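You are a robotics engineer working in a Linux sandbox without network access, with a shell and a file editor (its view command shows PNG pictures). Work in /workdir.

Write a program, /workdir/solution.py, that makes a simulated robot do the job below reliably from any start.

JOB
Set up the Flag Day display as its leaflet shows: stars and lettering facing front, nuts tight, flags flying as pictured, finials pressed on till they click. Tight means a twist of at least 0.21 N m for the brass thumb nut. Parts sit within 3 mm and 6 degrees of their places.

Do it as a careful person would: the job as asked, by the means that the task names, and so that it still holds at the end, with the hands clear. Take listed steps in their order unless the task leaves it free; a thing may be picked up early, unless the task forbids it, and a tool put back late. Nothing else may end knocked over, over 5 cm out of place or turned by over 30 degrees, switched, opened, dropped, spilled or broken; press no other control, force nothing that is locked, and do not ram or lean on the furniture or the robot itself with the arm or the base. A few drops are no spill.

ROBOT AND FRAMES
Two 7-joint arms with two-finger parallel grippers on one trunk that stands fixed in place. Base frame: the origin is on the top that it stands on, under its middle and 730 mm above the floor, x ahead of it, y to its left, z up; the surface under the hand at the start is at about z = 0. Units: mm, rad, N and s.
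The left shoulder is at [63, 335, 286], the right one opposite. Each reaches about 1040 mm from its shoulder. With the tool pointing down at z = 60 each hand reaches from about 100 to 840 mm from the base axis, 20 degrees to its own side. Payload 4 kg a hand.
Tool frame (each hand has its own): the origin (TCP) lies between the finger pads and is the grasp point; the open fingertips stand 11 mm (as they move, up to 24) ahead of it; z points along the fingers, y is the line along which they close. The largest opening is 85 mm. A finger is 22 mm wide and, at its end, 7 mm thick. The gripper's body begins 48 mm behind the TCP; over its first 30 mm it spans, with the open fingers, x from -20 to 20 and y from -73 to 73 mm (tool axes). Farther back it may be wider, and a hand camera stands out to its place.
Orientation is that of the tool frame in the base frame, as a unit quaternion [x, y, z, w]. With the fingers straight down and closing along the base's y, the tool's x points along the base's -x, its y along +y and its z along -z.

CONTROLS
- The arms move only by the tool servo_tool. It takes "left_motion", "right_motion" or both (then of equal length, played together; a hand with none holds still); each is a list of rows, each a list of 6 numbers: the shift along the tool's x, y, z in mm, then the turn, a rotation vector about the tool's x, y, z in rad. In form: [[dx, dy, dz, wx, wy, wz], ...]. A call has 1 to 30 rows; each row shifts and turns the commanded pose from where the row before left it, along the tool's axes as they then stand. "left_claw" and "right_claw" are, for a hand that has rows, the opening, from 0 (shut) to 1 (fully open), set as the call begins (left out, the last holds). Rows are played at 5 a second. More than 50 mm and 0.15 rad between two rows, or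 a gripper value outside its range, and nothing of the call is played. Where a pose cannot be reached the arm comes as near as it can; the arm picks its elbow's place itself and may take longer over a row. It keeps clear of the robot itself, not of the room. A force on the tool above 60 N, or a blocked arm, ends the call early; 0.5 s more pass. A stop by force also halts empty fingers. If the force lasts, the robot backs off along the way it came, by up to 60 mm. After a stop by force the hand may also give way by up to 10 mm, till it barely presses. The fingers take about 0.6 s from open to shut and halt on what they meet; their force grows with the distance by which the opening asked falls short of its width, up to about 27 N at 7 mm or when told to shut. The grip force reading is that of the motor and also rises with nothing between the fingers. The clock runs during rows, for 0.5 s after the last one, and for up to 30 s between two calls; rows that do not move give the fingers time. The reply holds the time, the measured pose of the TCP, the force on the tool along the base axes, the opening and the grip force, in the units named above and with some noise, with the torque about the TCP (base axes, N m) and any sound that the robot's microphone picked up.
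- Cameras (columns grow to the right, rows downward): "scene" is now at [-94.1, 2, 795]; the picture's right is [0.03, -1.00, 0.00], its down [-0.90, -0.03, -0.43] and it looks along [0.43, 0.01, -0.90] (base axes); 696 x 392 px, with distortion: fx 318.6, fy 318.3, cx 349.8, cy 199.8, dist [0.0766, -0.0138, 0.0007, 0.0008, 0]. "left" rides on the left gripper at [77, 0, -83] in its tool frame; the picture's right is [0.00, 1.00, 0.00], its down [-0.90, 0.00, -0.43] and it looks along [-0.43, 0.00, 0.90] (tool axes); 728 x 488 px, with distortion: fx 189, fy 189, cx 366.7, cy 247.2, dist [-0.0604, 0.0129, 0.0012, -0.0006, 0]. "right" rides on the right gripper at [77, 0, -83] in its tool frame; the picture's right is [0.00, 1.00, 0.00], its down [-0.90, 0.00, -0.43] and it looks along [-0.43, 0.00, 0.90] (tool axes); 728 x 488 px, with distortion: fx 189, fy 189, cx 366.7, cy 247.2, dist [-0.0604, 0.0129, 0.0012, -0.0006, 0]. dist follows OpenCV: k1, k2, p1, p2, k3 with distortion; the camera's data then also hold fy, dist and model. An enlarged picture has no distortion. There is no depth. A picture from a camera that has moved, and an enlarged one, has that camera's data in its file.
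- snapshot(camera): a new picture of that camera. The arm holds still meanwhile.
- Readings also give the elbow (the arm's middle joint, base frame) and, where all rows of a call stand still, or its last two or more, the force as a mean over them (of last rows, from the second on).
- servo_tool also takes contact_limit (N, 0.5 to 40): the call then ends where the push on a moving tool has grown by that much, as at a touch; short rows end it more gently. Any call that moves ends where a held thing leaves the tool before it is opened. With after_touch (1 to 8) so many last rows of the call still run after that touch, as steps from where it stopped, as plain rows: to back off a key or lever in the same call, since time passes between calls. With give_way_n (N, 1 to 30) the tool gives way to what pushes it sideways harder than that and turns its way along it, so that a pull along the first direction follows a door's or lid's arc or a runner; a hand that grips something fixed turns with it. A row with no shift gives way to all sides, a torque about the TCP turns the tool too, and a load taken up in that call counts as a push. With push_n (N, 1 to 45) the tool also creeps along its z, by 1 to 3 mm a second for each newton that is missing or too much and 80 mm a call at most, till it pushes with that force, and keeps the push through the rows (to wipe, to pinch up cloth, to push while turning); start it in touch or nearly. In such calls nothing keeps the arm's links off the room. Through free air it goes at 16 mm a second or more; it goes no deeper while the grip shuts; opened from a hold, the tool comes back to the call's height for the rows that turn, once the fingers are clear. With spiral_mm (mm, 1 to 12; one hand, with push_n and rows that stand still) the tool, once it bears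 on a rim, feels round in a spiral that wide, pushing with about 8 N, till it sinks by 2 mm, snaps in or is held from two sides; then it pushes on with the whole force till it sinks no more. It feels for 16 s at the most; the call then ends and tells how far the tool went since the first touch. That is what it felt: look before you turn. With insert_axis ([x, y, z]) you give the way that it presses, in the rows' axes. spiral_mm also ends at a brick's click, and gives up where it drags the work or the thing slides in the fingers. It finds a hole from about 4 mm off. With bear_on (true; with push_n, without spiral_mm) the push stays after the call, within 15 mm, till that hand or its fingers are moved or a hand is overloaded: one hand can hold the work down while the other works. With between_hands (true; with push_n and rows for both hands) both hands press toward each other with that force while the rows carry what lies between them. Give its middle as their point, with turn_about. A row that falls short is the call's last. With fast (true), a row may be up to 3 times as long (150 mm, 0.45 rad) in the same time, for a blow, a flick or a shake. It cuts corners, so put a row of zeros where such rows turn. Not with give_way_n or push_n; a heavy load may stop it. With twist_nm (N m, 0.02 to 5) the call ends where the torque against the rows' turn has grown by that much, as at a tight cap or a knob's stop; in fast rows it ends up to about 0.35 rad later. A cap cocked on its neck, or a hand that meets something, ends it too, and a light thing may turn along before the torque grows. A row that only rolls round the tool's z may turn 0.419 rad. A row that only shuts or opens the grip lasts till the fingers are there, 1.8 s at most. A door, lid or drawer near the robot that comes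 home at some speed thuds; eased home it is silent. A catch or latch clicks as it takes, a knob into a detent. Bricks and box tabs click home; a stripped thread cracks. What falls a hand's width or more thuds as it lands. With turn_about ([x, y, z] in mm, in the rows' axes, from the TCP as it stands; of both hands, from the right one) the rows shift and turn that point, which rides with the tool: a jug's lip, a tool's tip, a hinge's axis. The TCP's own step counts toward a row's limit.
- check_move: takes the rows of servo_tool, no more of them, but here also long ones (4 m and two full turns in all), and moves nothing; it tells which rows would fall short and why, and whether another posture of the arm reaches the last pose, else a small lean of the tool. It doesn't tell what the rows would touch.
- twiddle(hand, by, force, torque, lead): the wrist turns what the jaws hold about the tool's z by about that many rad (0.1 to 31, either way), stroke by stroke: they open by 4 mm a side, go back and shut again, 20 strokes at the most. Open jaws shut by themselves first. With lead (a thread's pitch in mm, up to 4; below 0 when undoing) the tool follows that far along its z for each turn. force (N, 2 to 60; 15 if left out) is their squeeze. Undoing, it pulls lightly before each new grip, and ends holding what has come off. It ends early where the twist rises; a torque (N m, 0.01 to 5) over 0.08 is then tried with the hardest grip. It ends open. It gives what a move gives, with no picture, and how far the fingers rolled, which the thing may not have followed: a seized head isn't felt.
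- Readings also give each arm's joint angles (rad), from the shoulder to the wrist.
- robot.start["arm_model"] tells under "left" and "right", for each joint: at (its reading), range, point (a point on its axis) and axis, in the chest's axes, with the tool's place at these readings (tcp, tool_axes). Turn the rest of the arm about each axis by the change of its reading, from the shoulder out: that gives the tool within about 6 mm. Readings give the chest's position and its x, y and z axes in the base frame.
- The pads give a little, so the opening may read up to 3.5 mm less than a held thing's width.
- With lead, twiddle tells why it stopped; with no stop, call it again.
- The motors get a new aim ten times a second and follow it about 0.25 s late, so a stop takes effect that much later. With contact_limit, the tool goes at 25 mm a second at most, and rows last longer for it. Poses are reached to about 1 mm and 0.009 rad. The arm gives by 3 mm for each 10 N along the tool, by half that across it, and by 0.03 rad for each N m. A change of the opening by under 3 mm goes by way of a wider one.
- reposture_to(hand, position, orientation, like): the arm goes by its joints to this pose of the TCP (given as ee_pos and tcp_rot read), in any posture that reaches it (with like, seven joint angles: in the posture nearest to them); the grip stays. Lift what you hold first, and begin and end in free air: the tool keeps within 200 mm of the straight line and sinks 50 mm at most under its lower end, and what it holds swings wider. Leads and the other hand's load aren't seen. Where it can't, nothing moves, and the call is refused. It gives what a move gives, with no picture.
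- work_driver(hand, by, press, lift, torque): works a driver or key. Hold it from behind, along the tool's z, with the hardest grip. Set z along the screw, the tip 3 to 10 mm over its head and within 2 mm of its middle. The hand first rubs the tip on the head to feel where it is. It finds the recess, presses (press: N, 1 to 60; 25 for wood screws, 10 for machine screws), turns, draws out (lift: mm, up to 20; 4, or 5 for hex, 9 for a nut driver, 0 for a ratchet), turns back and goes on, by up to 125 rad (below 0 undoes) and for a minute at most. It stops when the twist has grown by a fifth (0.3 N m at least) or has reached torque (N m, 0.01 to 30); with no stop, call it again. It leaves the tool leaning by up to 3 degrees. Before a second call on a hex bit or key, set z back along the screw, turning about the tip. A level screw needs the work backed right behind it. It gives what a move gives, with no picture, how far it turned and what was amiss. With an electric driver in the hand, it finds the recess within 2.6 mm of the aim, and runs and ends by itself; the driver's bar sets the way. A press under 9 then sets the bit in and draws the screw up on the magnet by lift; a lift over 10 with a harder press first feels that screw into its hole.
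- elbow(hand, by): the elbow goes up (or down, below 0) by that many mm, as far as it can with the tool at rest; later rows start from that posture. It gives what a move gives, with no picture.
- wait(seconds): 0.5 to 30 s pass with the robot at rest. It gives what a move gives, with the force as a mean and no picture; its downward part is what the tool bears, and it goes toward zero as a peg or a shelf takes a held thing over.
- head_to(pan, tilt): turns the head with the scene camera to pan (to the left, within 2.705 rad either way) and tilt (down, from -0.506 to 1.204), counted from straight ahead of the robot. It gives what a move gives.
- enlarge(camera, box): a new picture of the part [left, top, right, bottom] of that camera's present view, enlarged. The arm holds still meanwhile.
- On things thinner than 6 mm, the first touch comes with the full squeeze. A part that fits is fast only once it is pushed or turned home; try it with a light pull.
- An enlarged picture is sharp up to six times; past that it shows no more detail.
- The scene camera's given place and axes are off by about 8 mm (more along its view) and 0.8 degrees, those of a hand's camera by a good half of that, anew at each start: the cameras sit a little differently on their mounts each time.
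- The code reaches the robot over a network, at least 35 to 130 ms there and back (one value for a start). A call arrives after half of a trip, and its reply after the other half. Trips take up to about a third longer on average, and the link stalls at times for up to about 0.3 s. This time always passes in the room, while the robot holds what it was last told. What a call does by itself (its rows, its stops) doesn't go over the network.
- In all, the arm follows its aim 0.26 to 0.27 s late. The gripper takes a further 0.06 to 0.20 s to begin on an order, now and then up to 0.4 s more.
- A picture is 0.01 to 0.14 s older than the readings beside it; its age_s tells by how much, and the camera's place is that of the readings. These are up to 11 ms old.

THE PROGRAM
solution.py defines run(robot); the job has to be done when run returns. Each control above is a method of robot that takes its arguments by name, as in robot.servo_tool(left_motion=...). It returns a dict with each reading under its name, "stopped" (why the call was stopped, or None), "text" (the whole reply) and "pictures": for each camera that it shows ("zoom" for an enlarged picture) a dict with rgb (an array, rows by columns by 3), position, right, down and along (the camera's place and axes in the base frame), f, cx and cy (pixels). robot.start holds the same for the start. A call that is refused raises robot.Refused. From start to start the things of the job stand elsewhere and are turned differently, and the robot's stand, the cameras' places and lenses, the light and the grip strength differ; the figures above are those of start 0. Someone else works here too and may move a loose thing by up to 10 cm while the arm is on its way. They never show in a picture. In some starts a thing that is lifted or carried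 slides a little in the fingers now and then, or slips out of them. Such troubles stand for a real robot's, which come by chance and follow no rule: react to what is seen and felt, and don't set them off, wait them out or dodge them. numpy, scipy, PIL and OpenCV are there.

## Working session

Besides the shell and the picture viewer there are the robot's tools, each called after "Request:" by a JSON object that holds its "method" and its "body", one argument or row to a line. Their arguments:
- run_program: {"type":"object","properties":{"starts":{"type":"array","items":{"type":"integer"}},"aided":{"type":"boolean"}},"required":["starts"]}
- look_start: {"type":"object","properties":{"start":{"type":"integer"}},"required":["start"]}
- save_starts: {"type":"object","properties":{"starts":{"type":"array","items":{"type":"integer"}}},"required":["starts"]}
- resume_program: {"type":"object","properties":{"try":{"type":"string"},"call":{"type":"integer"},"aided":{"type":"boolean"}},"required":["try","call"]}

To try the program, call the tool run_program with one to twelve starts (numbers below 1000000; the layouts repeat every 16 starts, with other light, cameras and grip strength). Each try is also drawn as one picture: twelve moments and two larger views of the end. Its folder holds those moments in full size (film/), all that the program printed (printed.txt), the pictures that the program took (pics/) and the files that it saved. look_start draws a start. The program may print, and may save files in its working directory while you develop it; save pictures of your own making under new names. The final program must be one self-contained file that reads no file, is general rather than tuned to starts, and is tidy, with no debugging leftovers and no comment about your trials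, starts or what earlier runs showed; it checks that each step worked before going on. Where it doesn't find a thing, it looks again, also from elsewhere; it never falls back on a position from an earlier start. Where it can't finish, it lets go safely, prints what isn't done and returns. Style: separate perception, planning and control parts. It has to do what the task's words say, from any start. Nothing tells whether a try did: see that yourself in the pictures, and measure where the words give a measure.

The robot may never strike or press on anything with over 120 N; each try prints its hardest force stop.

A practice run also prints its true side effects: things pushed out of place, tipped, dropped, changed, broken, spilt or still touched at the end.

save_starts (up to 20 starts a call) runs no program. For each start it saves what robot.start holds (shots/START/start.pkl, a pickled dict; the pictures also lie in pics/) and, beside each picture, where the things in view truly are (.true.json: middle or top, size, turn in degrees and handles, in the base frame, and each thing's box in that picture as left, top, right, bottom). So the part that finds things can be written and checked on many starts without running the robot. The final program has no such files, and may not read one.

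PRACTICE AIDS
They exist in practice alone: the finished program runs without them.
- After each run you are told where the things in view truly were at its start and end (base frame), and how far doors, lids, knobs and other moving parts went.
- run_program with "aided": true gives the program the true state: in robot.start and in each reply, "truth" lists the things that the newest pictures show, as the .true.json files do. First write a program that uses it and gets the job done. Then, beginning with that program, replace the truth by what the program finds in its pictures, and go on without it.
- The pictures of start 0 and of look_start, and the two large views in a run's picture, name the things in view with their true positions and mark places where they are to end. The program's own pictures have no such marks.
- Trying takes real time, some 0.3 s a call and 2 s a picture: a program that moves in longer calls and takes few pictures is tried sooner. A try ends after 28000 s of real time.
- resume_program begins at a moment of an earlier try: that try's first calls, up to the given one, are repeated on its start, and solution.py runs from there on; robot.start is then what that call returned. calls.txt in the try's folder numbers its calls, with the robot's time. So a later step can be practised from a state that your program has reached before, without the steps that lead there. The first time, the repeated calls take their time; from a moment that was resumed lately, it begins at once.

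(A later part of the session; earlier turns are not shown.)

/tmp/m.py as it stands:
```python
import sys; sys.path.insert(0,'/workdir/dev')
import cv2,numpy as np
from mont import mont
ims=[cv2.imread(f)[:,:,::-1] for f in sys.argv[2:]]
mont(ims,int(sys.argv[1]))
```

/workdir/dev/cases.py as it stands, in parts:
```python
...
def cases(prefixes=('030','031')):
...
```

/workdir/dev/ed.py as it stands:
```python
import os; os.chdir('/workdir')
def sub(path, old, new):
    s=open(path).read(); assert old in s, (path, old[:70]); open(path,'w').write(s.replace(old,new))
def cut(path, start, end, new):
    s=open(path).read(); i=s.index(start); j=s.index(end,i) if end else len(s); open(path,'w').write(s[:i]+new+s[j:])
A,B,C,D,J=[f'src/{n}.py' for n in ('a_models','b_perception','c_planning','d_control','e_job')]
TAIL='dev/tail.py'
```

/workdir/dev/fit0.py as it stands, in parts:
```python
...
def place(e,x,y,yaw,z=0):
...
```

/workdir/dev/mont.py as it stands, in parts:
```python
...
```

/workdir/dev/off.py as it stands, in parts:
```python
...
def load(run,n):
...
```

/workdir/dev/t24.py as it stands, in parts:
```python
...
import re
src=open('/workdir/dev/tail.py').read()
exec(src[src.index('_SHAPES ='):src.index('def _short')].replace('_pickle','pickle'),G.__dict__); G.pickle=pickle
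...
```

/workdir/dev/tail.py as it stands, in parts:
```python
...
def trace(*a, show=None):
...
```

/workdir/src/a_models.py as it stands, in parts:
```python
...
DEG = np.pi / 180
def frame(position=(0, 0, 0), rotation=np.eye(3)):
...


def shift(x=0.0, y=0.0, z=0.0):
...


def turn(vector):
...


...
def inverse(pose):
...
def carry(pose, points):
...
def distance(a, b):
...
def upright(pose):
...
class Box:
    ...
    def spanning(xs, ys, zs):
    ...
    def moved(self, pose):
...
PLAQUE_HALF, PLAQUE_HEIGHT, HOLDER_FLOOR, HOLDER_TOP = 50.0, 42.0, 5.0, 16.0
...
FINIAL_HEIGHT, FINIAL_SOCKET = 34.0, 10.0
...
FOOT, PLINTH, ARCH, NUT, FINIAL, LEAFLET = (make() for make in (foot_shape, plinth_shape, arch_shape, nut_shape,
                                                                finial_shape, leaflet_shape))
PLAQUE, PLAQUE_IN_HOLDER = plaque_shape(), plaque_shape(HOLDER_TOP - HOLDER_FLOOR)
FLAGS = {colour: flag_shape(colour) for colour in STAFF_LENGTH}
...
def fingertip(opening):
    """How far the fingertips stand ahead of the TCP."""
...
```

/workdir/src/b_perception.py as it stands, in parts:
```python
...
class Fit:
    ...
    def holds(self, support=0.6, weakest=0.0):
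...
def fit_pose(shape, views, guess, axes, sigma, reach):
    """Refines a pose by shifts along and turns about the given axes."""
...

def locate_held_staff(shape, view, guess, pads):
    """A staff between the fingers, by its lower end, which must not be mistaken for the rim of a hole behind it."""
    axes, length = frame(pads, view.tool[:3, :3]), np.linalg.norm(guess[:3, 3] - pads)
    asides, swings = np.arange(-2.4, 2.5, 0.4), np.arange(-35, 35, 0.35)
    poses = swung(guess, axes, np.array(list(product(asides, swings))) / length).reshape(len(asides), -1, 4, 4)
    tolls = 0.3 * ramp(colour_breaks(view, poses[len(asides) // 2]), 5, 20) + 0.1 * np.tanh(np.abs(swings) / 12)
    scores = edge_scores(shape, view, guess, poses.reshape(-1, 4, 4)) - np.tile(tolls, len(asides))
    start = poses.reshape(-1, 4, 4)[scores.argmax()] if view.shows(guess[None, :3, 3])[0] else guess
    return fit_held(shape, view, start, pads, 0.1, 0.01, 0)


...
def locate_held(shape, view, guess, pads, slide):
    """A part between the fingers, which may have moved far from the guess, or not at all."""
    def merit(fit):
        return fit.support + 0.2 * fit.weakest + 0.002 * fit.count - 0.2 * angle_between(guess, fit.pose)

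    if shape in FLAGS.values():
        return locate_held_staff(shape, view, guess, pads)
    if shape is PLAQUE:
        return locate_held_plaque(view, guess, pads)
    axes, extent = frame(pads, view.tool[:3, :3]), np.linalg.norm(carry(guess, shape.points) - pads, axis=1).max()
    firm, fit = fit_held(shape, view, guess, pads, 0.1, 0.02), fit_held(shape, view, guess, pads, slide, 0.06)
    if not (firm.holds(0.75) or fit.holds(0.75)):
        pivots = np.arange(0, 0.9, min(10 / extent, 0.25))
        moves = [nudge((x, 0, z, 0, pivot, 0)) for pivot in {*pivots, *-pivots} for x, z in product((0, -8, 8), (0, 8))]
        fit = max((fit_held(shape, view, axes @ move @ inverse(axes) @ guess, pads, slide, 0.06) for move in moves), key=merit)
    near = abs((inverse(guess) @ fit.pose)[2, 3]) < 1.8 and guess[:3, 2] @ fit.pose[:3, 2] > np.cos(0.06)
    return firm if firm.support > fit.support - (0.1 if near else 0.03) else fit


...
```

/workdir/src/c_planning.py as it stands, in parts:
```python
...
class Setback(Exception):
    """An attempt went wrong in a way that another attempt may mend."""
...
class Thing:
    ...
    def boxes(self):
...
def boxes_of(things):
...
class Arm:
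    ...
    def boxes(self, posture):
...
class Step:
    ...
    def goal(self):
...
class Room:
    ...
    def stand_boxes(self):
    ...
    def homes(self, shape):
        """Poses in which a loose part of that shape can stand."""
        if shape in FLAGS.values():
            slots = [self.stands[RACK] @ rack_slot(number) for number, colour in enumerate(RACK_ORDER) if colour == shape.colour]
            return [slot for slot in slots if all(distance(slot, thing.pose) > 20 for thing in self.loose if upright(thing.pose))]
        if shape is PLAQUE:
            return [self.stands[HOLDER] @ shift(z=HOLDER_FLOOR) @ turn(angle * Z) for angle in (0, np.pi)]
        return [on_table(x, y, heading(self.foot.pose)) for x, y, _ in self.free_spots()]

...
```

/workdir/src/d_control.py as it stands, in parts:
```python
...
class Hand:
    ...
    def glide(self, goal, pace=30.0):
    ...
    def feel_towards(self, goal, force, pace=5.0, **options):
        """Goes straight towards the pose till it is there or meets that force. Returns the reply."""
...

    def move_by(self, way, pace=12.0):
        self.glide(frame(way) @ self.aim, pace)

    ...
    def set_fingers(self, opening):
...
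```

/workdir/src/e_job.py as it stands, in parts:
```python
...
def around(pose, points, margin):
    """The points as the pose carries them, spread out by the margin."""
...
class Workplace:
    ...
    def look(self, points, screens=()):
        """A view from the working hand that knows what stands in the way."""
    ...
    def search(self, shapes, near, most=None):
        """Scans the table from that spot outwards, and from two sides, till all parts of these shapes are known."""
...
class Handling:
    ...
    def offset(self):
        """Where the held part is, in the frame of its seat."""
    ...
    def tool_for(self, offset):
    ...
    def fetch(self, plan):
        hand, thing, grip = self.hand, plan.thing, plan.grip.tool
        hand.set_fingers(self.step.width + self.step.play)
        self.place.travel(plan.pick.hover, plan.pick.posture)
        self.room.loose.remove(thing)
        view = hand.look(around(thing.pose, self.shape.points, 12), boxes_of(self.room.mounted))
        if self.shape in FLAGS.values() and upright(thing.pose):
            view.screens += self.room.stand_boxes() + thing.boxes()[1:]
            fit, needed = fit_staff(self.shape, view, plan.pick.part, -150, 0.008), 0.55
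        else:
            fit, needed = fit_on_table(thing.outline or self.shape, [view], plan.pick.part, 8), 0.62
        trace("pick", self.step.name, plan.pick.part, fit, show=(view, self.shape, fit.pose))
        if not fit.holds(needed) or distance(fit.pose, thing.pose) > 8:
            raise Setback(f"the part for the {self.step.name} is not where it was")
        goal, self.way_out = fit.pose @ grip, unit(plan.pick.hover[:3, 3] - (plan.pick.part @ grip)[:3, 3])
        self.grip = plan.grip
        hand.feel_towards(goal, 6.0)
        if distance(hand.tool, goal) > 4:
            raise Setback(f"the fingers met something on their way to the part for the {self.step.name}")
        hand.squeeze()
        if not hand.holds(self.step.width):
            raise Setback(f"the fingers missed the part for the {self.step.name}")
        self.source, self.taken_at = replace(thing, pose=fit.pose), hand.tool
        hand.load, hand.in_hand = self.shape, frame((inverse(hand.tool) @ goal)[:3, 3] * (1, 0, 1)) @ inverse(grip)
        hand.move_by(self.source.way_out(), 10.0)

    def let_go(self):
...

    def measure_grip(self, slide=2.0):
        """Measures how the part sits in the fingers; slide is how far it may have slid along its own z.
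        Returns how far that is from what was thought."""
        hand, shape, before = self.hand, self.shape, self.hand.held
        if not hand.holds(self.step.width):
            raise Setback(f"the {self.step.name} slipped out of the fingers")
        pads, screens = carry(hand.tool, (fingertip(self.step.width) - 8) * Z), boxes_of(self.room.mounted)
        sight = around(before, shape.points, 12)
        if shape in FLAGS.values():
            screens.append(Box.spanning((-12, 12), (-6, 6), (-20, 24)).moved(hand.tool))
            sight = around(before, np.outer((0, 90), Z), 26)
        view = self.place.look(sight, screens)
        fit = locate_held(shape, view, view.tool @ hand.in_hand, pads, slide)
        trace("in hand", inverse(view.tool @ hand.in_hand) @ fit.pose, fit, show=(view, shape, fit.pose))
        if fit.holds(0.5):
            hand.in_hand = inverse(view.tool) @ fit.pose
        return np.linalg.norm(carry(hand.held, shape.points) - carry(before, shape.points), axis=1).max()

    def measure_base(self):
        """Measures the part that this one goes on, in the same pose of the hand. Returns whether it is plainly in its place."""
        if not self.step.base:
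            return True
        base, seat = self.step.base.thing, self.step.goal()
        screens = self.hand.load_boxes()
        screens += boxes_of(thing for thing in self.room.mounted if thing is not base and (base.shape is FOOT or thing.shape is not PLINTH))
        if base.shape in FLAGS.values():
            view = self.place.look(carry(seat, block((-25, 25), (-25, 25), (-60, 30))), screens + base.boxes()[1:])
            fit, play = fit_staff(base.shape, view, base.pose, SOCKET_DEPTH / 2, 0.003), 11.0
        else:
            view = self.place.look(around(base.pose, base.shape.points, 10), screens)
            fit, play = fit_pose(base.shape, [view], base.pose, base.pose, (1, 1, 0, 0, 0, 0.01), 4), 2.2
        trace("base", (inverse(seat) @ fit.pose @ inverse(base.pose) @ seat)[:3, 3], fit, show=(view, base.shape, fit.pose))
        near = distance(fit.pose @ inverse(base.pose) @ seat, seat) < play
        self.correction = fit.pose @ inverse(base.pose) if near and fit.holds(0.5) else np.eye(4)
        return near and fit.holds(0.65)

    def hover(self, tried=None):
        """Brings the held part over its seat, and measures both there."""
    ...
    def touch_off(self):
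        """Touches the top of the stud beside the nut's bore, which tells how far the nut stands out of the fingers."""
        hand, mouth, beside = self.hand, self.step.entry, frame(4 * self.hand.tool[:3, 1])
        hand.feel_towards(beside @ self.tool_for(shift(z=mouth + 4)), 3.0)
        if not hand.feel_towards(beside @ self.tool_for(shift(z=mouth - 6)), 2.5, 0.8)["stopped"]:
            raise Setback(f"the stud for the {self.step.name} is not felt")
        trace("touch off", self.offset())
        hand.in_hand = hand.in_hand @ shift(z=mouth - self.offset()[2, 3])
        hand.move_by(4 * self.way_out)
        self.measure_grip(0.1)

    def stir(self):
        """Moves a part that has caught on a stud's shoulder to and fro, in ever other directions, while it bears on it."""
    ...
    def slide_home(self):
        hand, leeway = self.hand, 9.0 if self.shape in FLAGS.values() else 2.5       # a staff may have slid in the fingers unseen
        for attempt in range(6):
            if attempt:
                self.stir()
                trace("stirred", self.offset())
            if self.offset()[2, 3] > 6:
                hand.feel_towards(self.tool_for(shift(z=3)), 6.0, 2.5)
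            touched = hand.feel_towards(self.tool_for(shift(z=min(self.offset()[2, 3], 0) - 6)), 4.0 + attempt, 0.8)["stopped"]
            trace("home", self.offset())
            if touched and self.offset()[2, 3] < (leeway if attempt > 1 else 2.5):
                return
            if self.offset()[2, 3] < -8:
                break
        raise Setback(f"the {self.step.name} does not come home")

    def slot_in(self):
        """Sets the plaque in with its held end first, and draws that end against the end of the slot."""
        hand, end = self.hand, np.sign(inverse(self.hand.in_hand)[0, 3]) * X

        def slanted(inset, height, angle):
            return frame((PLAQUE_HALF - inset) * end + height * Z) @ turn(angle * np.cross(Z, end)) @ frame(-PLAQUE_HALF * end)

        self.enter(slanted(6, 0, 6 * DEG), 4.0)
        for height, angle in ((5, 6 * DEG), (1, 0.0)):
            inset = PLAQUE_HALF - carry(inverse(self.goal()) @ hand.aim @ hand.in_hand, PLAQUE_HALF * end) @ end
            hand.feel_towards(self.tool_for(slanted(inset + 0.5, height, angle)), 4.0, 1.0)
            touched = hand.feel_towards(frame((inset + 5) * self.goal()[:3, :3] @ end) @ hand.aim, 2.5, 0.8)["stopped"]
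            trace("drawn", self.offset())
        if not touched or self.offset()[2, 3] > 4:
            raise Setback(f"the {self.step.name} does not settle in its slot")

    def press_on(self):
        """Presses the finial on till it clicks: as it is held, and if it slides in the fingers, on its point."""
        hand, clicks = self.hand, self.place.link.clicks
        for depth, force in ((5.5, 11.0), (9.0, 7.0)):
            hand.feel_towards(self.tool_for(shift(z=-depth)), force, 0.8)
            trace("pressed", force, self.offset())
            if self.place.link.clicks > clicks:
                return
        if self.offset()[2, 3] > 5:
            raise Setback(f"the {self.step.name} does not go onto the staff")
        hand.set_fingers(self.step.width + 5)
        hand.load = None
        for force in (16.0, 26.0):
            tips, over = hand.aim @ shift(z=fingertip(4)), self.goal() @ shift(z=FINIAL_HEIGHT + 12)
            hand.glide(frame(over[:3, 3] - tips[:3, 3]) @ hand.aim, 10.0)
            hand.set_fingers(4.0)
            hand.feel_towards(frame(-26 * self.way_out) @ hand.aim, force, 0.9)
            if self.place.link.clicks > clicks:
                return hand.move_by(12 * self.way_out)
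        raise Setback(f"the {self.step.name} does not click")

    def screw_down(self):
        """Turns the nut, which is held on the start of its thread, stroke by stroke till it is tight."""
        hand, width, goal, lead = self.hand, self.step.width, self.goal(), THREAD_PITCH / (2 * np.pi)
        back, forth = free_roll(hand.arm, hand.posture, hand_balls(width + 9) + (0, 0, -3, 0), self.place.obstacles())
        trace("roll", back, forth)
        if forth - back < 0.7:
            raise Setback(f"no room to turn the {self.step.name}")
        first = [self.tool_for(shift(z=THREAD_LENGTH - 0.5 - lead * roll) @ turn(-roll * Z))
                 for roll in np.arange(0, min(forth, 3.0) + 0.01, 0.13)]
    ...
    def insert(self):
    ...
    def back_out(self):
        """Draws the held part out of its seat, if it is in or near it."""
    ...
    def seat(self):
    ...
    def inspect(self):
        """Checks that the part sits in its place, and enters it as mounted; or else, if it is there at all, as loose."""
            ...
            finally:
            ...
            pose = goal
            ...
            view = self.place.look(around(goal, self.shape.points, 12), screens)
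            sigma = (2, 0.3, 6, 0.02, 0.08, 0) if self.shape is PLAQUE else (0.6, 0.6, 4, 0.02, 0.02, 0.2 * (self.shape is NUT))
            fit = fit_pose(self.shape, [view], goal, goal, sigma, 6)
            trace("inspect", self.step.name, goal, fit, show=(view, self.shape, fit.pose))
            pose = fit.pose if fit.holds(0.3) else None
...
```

View /tmp/a.png

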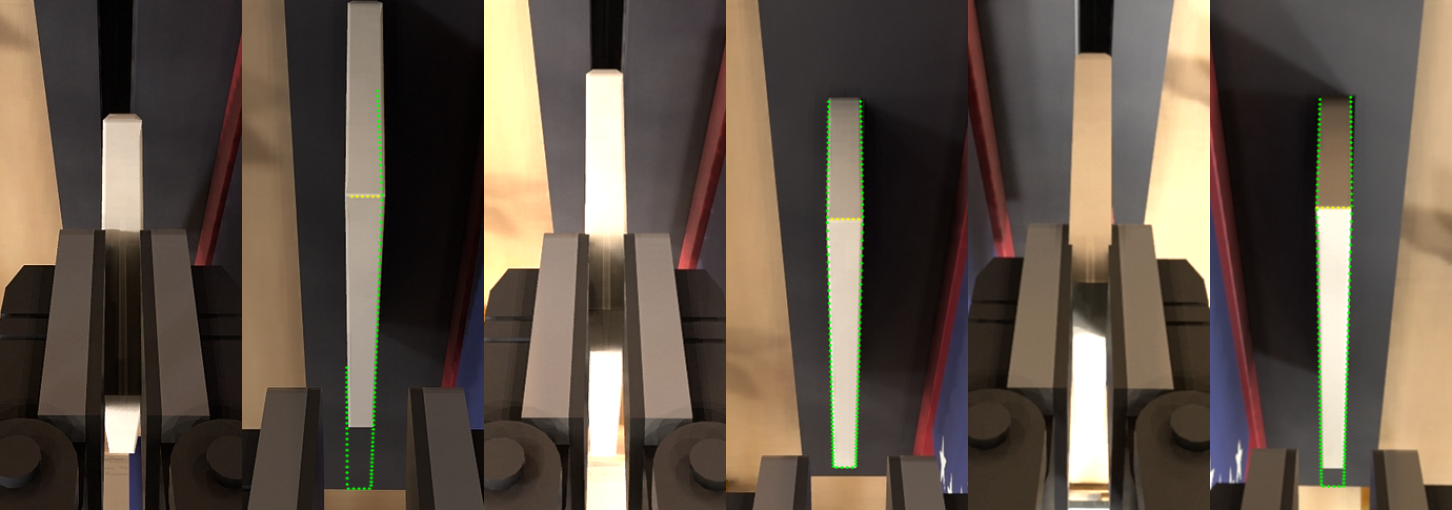

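```bash
cd /workdir && cat > /tmp/e3.py <<'EOF'
import sys; sys.path.insert(0,'/workdir/dev')
from ed import *
sub(B,'''    return firm if firm.support > fit.support - (0.1 if near else 0.03) else fit
''','''    return firm if firm.support > fit.support - (0.1 if near or shape is FINIAL else 0.03) else fit


def locate_seated(shape, view, seat):
    """A part that should be in its seat, but may stand higher or askew."""
    spin = 0.2 * (shape is NUT)
    home = fit_pose(shape, [view], seat, seat, (0.6, 0.6, 0.5, 0.01, 0.01, spin), 1.5)
    fit = fit_pose(shape, [view], seat, seat, (0.6, 0.6, 5, 0.02, 0.08 if shape is PLAQUE else 0.02, spin), 6)
    return home if home.holds(fit.support - 0.03, fit.weakest - 0.2) else fit
''')
sub(J,'''            sigma = (2, 0.3, 6, 0.02, 0.08, 0) if self.shape is PLAQUE else (0.6, 0.6, 4, 0.02, 0.02, 0.2 * (self.shape is NUT))
            fit = fit_pose(self.shape, [view], goal, goal, sigma, 6)
''','''            fit = locate_seated(self.shape, view, goal)
''')
sub(J,'''        view = hand.look(around(thing.pose, self.shape.points, 12), boxes_of(self.room.mounted))
        if self.shape in FLAGS.values() and upright(thing.pose):
            view.screens += self.room.stand_boxes() + thing.boxes()[1:]
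''','''        view = hand.look(around(thing.pose, self.shape.points, 12), boxes_of([self.room.foot] + self.room.mounted) + self.room.stand_boxes())
        if self.shape in FLAGS.values() and upright(thing.pose):
            view.screens += thing.boxes()[1:]
''')
cut(J,'        for height, angle in ((5, 6 * DEG), (1, 0.0)):','    def screw_down','''        for height, angle, force in ((5, 6 * DEG, 4.0), (1, 0.0, 4.0), (-3, 0.0, 6.0)):
            inset = PLAQUE_HALF - carry(inverse(self.goal()) @ hand.aim @ hand.in_hand, PLAQUE_HALF * end) @ end
            hand.feel_towards(self.tool_for(slanted(inset + 0.5, height, angle)), force, 1.0)
            touched = hand.feel_towards(frame((inset + 5) * self.goal()[:3, :3] @ end) @ hand.aim, 2.5, 0.8)["stopped"]
            trace("drawn", self.offset())
        if not touched or self.offset()[2, 3] > 6:
            raise Setback(f"the {self.step.name} does not settle in its slot")

    def press_on(self):
        """Presses the finial on till it clicks: as it is held, and if it slides in the fingers, on its point."""
        hand, clicks, stopped = self.hand, self.place.link.clicks, False
        for depth, force in ((5.5, 11.0), (9.0, 7.0)):
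            stopped = hand.feel_towards(self.tool_for(shift(z=-depth)), force + 9 * bool(stopped), 0.8)["stopped"]
            trace("pressed", force, self.offset())
            if self.place.link.clicks > clicks:
                return
        if self.offset()[2, 3] > 2 or not (stopped or distance(hand.aim, hand.tool) > 2):
            raise Setback(f"the {self.step.name} does not go onto the staff")
        hand.set_fingers(self.step.width + 5)
        hand.load = None
        for force in (16.0, 26.0):
            tips, over = hand.aim @ shift(z=fingertip(4)), self.goal() @ shift(z=FINIAL_HEIGHT + 12)
            hand.glide(frame(over[:3, 3] - tips[:3, 3]) @ hand.aim, 10.0)
            hand.set_fingers(4.0)
            hand.feel_towards(frame(-26 * self.way_out) @ hand.aim, force, 0.9)
            if self.place.link.clicks > clicks:
                return hand.move_by(12 * self.way_out)
        raise Setback(f"the {self.step.name} does not click")

''')
# flag swing
sub(B,'''def locate_held_staff(shape, view, guess, pads):
    """A staff between the fingers, by its lower end, which must not be mistaken for the rim of a hole behind it."""''',
'''def locate_held_staff(shape, view, guess, pads, swing=35.0):
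    """A staff between the fingers, by its lower end, which may have swung that far and must not be mistaken for the rim
    of a hole behind it."""''')
sub(B,'np.arange(-35, 35, 0.35)','np.arange(-swing, swing, 0.35)')
sub(B,'''    if shape in FLAGS.values():
        return locate_held_staff(shape, view, guess, pads)
''','')
cut(J,'    def measure_grip','    def measure_base','''    def sight_held_staff(self, pads):
        """Finds the held flag's staff in a close picture of its lower end; if that is not where it was, in a wide one first."""
        def locate(in_hand, margin, swing):
            view = self.place.look(around(hand.tool @ in_hand, np.outer((0, 90), Z), margin), screens)
            fit = locate_held_staff(self.shape, view, view.tool @ in_hand, pads, swing)
            trace("staff", inverse(view.tool @ hand.in_hand) @ fit.pose, fit, show=(view, self.shape, fit.pose))
            return view, fit

        hand = self.hand
        screens = boxes_of(self.room.mounted) + [Box.spanning((-12, 12), (-6, 6), (-20, 24)).moved(hand.tool)]
        view, fit = locate(hand.in_hand, 26, 35.0)
        if not fit.holds(0.73, 0.33):
            wide, rough = locate(hand.in_hand, 75, 110.0)
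            if distance(rough.pose, fit.pose) > 5:
                other = locate(inverse(wide.tool) @ rough.pose, 26, 8.0)
                return max((view, fit), other, key=lambda option: option[1].support + option[1].weakest)
        return view, fit

    def measure_grip(self, slide=2.0):
        """Measures how the part sits in the fingers; slide is how far it may have slid along its own z.
        Returns how far that is from what was thought."""
        hand, shape, before = self.hand, self.shape, self.hand.held
        if not hand.holds(self.step.width):
            raise Setback(f"the {self.step.name} slipped out of the fingers")
        pads = carry(hand.tool, (fingertip(self.step.width) - 8) * Z)
        if shape in FLAGS.values():
            view, fit = self.sight_held_staff(pads)
        else:
            view = self.place.look(around(before, shape.points, 12), boxes_of(self.room.mounted))
            fit = locate_held(shape, view, view.tool @ hand.in_hand, pads, slide)
        trace("in hand", inverse(view.tool @ hand.in_hand) @ fit.pose, fit, show=(view, shape, fit.pose))
        if fit.holds(0.5):
            hand.in_hand = inverse(view.tool) @ fit.pose
        return np.linalg.norm(carry(hand.held, shape.points) - carry(before, shape.points), axis=1).max()

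''')
EOF
python3 /tmp/e3.py; cd dev; cat > t49.py <<'EOF'
from cases import *
for c in cases(('030','031','032','034','035')):
    if c.kind=='inspect':
        S=c.step.shape; v=load(c.run,c.n); f=locate_seated(S,v,c.pose); e=inverse(c.pose)@f.pose; t=np.arccos(min(1,e[2,2]))/DEG
        if abs(e[2,3])>1.5 or t>2 or f.support<0.6: print(c.name,'z%.1f t%.1f s%.2f/%.2f'%(e[2,3],t,f.support,f.weakest),'was',re.search(r'v \[.*?\]',c.line)[0])
EOF
python3 t49.py; cat build.sh; grep -n "checkpoint\|plan \|in hand" ../runs/035_start104/log.txt | sed -n '/white flag/,+12p' | cut -c1-170
```

```text
34/2:259 plaque z4.6 t4.2 s0.50/0.45 was v [-0.04 -0.69  8.02]
35/103:86 arch z5.7 t2.7 s0.92/0.83 was v [-0.59  0.24  5.67]
35/107:79 arch z6.5 t2.7 s1.00/1.00 was v [-0.09 -0.47  6.51]
#!/bin/bash
# build.sh [state.pkl [experiment.py]]
cd /workdir; cat src/[a-e]_*.py dev/tail.py > solution.py
[ -n "$1" ] && echo "RESUME = '/workdir/runs/$1'" >> solution.py
[ -n "$2" ] && cat dev/$2 >> solution.py
python3 -m py_compile solution.py && echo built
446:* plan white flag right 0.07 <-0.00 0.00 180.35 | 180.00 0.00 180.00>
460:* in hand <-0.75 -2.44 0.02 | -0.90 0.28 0.00> fit[sup 0.66/0.20 n 109 v [0.05 0.13 0.  ] mr [-1.1 -1.5  0.1] sd [0.96 0.04 0.1 ]] @o037
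463:# checkpoint 294
476:* in hand <-1.97 0.44 -0.00 | 0.09 0.19 -0.00> fit[sup 0.72/0.00 n 120 v [-1.43  0.18 -0.  ] mr [-0.9  7.6 -0. ] sd [0.86 0.04 0.1 ]] @o039
479:# checkpoint 303
499:* in hand <-1.32 0.75 0.01 | 0.01 0.36 0.00> fit[sup 0.66/0.00 n 111 v [-0.31  0.72 -0.  ] mr [-7.1  6.2 -0. ] sd [0.87 0.04 0.1 ]] @o042
502:# checkpoint 318
515:* in hand <1.04 -0.18 -0.01 | -0.05 -0.40 -0.01> fit[sup 0.72/0.20 n 120 v [-0.11 -0.04 -0.  ] mr [ 1.6  1.5 -0. ] sd [0.9  0.04 0.1 ]] @o044
518:# checkpoint 327
534:* in hand <-0.25 0.32 0.00 | -0.01 0.04 -0.00> fit[sup 0.66/0.20 n 111 v [-0.15  0.36 -0.  ] mr [-5.1  0.6 -0.1] sd [0.91 0.04 0.1 ]] @o046
541:# checkpoint 342
542:* plan white flag right 0.07 <-0.00 0.00 180.35 | 180.00 0.00 180.00>
550:# checkpoint 347
```

```bash
cd /workdir && cat > dev/x2.py <<'EOF'
def experiment(job):
    H = job.handling
    for k in range(4):
        H.hover(); H.insert(); trace('DONE', H.offset())
        H.back_out()
EOF
dev/build.sh 035_start108/state_50.pkl x2.py
```

```text
built
```

Request:
{"method": "resume_program", "body": {
  "try": "035_start108",
  "call": 50
}}

```text
start 108: the program ran to its end; ended at 240 s after 53 calls; force stops 0; side effects: fan plinth is still touched; picture: runs/036_start108/film.png
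truly, at the start (base frame, mm): cast iron foot middle [366.0, -33.0, 27.0], turned -86.0 degrees; red plinth middle [327.0, 166.0, 6.0], turned -171.0 degrees; starred arch middle [292.0, 258.0, 32.0], turned 0.0 degrees; red-staffed tin flag middle [182.0, -255.0, 84.0], turned -90.0 degrees; blue-staffed tin flag middle [294.0, -256.0, 91.0], turned -90.0 degrees; white-staffed tin flag middle [406.0, -257.0, 99.0], turned -90.0 degrees; blue-staffed tin flag middle [350.0, -257.0, 91.0], turned -90.0 degrees; red-staffed tin flag middle [238.0, -256.0, 84.0], turned -90.0 degrees; flag day plaque middle [471.0, -44.0, 26.0], turned -82.0 degrees; gilt finial middle [145.0, -48.0, 17.0], turned -53.0 degrees; gilt finial middle [250.0, 87.0, 17.0], turned -148.0 degrees; gilt finial middle [244.0, 40.0, 17.0], turned -30.0 degrees; gilt finial middle [196.0, -2.0, 17.0], turned -165.0 degrees; gilt finial middle [219.0, -137.0, 17.0], turned 153.0 degrees; brass thumb nut middle [482.0, 71.0, 7.0], turned -171.0 degrees; brass thumb nut middle [486.0, -146.0, 7.0], turned -175.0 degrees
truly, at the end (base frame, mm): cast iron foot middle [366.0, -33.0, 27.0], turned -86.0 degrees; red plinth middle [378.0, -30.0, 80.0], turned -86.0 degrees; starred arch middle [292.0, 258.0, 32.0], turned 0.0 degrees; red-staffed tin flag middle [182.0, -255.0, 84.0], turned -90.0 degrees; blue-staffed tin flag middle [294.0, -256.0, 91.0], turned -90.0 degrees; white-staffed tin flag middle [406.0, -257.0, 99.0], turned -90.0 degrees; blue-staffed tin flag middle [350.0, -257.0, 91.0], turned -90.0 degrees; red-staffed tin flag middle [238.0, -256.0, 84.0], turned -90.0 degrees; flag day plaque middle [471.0, -44.0, 26.0], turned -82.0 degrees; gilt finial middle [145.0,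 -48.0, 17.0], turned -53.0 degrees; gilt finial middle [250.0, 87.0, 17.0], turned -148.0 degrees; gilt finial middle [244.0, 40.0, 17.0], turned -30.0 degrees; gilt finial middle [196.0, -2.0, 17.0], turned -165.0 degrees; gilt finial middle [219.0, -137.0, 17.0], turned 153.0 degrees; brass thumb nut middle [482.0, 71.0, 7.0], turned -171.0 degrees; brass thumb nut middle [486.0, -146.0, 7.0], turned -175.0 degrees
```

```bash
cd /workdir && grep -v enlar runs/036_start108/log.txt | grep "^\* \(ent\|home\|stir\|DONE\|in h\)\|28r" | cut -c1-150; cat > dev/x3.py <<'EOF'
def experiment(job):
    H = job.handling; H.seat(); H.let_go(); H.inspect()
EOF
dev/build.sh 035_start104/state_294.pkl x3.py
```

```text
* in hand <0.49 -0.05 0.05 | 0.12 -0.13 -0.24> fit[sup 0.99/0.98 n 180 v [0.46 0.01 0.  ] mr [ 2.  -2.3 -4.2] sd [0.04 0.09 0.1 ]] @o001
* enter [0.0, 0.0] <-0.13 -0.19 26.88 | -0.04 -0.22 0.07>
* home <-0.19 0.48 22.61 | -0.03 -0.05 -0.01>
58 servo  28r[0.69 -0.08 2.43] r t129 p[375.7 -6.9 61.0] F[0.2 0.2 -1.2] w57.7 g23 
* stirred <-0.12 0.17 19.51 | -0.06 -0.06 0.23>
* home <0.47 0.03 0.01 | -0.06 -0.06 0.23>
* DONE <0.47 0.03 0.01 | -0.06 -0.06 0.23>
* in hand <-0.07 -0.10 -0.04 | 0.07 0.12 0.02> fit[sup 1.00/1.00 n 183 v [-0.05 -0.12  0.  ] mr [1.2 2.  0.4] sd [0.04 0.09 0.1 ]] @o003
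* enter [0.0, 0.0] <-0.51 -0.37 27.87 | 0.01 0.06 0.21>
* home <0.02 0.74 -0.13 | 0.03 0.06 0.05>
* DONE <0.02 0.74 -0.13 | 0.03 0.06 0.05>
* in hand <-0.26 -0.17 0.00 | 0.04 -0.00 0.01> fit[sup 0.99/0.98 n 182 v [-0.26 -0.18  0.  ] mr [ 0.7 -0.   0.2] sd [0.04 0.09 0.1 ]] @o005
* enter [0.0, 0.0] <0.23 0.59 27.18 | 0.05 0.06 0.26>
* home <-0.19 0.20 12.08 | 0.04 -0.43 0.18>
77 servo  28r[0.59 0.1 2.36] r t169 p[376.4 -7.2 52.6] F[0.9 0.5 3.5] w57.7 g23 
* stirred <-0.00 0.03 11.18 | 0.16 -0.19 -0.06>
* home <-0.09 0.23 10.28 | 0.16 -0.19 -0.06>
80 servo  28r[0.46 0.03 1.75] r t178 p[376.6 -7.1 51.5] F[0.9 0.2 0.1] w57.7 g23 
* stirred <-0.12 0.12 10.04 | -0.08 -0.10 -0.09>
* home <-0.17 -0.11 9.01 | -0.15 -0.01 -0.10>
83 servo  28r[0.33 0.03 1.23] r t187 p[376.5 -7.1 50.4] F[0.1 -0.2 0.6] w57.7 g23 
* stirred <-0.20 -0.03 8.88 | -0.05 0.06 -0.25>
* home <-0.03 -0.04 8.64 | -0.05 -0.10 -0.25>
86 servo  28r[0.09 0.02 0.35] r t196 p[376.1 -7.3 50.0] F[-0.6 -2.6 0.6] w57.7 g23 
* stirred <-0.03 -0.54 8.47 | -0.02 0.07 -0.49>
* home <-0.46 -0.05 -0.59 | -0.18 0.23 -0.43>
89 servo  28r[-0.72 -0.03 -2.69] r t207 p[376.3 -7.5 40.9] F[0.0 -1.2 0.9] w57.7 g23 
* stirred <0.22 -0.30 -0.59 | -0.13 -0.02 -0.26>
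* home <-0.40 -0.52 -0.69 | -0.11 -0.02 -0.42>
* DONE <-0.40 -0.52 -0.69 | -0.11 -0.02 -0.42>
* in hand <0.24 0.41 -0.07 | 0.11 0.24 0.35> fit[sup 1.00/1.00 n 183 v [0.29 0.26 0.02] mr [1.9 4.2 6.1] sd [0.04 0.09 0.1 ]] @o007
* enter [0.0, 0.0] <-0.99 0.38 34.37 | -0.03 0.16 -0.51>
* enter [0.69, -0.19] <0.41 -0.12 28.70 | -0.02 0.32 -0.51>
* home <-1.17 0.05 21.87 | -0.04 0.15 -0.43>
100 servo  28r[0.8 0.03 2.55] r t232 p[376.2 -6.5 61.0] F[0.2 -1.2 -0.2] w57.7 g23 
* stirred <-0.95 0.27 19.68 | -0.07 -0.35 -0.35>
* home <-0.69 0.21 -0.77 | -0.20 0.00 -0.54>
* DONE <-0.69 0.21 -0.77 | -0.20 0.00 -0.54>
built
```

Request:
{"method": "resume_program", "body": {
  "try": "035_start104",
  "call": 294
}}

```text
start 104: the program ran to its end; ended at 638 s after 12 calls; force stops 0; side effects: none; picture: runs/037_start104/film.png
truly, at the start (base frame, mm): cast iron foot middle [338.0, -44.0, 27.0], turned -92.0 degrees; red plinth middle [247.0, 170.0, 6.0], turned 178.0 degrees; starred arch middle [563.0, 229.0, 32.0], turned -151.0 degrees; red-staffed tin flag middle [197.0, -326.0, 84.0], turned -74.0 degrees; blue-staffed tin flag middle [304.0, -296.0, 91.0], turned -74.0 degrees; white-staffed tin flag middle [412.0, -265.0, 99.0], turned -74.0 degrees; blue-staffed tin flag middle [358.0, -280.0, 91.0], turned -74.0 degrees; red-staffed tin flag middle [251.0, -311.0, 84.0], turned -74.0 degrees; flag day plaque middle [463.0, -27.0, 26.0], turned -66.0 degrees; gilt finial middle [181.0, -6.0, 17.0], turned 161.0 degrees; gilt finial middle [203.0, 37.0, 17.0], turned -173.0 degrees; gilt finial middle [246.0, 35.0, 17.0], turned 164.0 degrees; gilt finial middle [204.0, -76.0, 17.0], turned 12.0 degrees; gilt finial middle [250.0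, -157.0, 17.0], turned 155.0 degrees; brass thumb nut middle [449.0, 109.0, 7.0], turned -173.0 degrees; brass thumb nut middle [489.0, -136.0, 7.0], turned 165.0 degrees
truly, at the end (base frame, mm): cast iron foot middle [338.0, -44.0, 27.0], turned -92.0 degrees; red plinth middle [350.0, -45.0, 24.0], turned -92.0 degrees; starred arch middle [349.0, -44.0, 62.0], turned -92.0 degrees; red-staffed tin flag middle [197.0, -326.0, 84.0], turned -74.0 degrees; blue-staffed tin flag middle [304.0, -296.0, 91.0], turned -74.0 degrees; white-staffed tin flag middle [365.0, -84.0, 153.0], turned -89.0 degrees; blue-staffed tin flag middle [358.0, -280.0, 91.0], turned -74.0 degrees; red-staffed tin flag middle [251.0, -311.0, 84.0], turned -74.0 degrees; flag day plaque middle [463.0, -27.0, 31.0], turned -67.0 degrees; gilt finial middle [181.0, -6.0, 17.0], turned 161.0 degrees; gilt finial middle [203.0, 37.0, 17.0], turned -173.0 degrees; gilt finial middle [246.0, 35.0, 17.0], turned 164.0 degrees; gilt finial middle [204.0, -76.0, 17.0], turned 12.0 degrees; gilt finial middle [250.0, -157.0, 17.0], turned 155.0 degrees; brass thumb nut middle [346.0, -142.0, 51.0], turned 127.0 degrees; brass thumb nut middle [353.0, 54.0, 53.0], turned -108.0 degrees
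```

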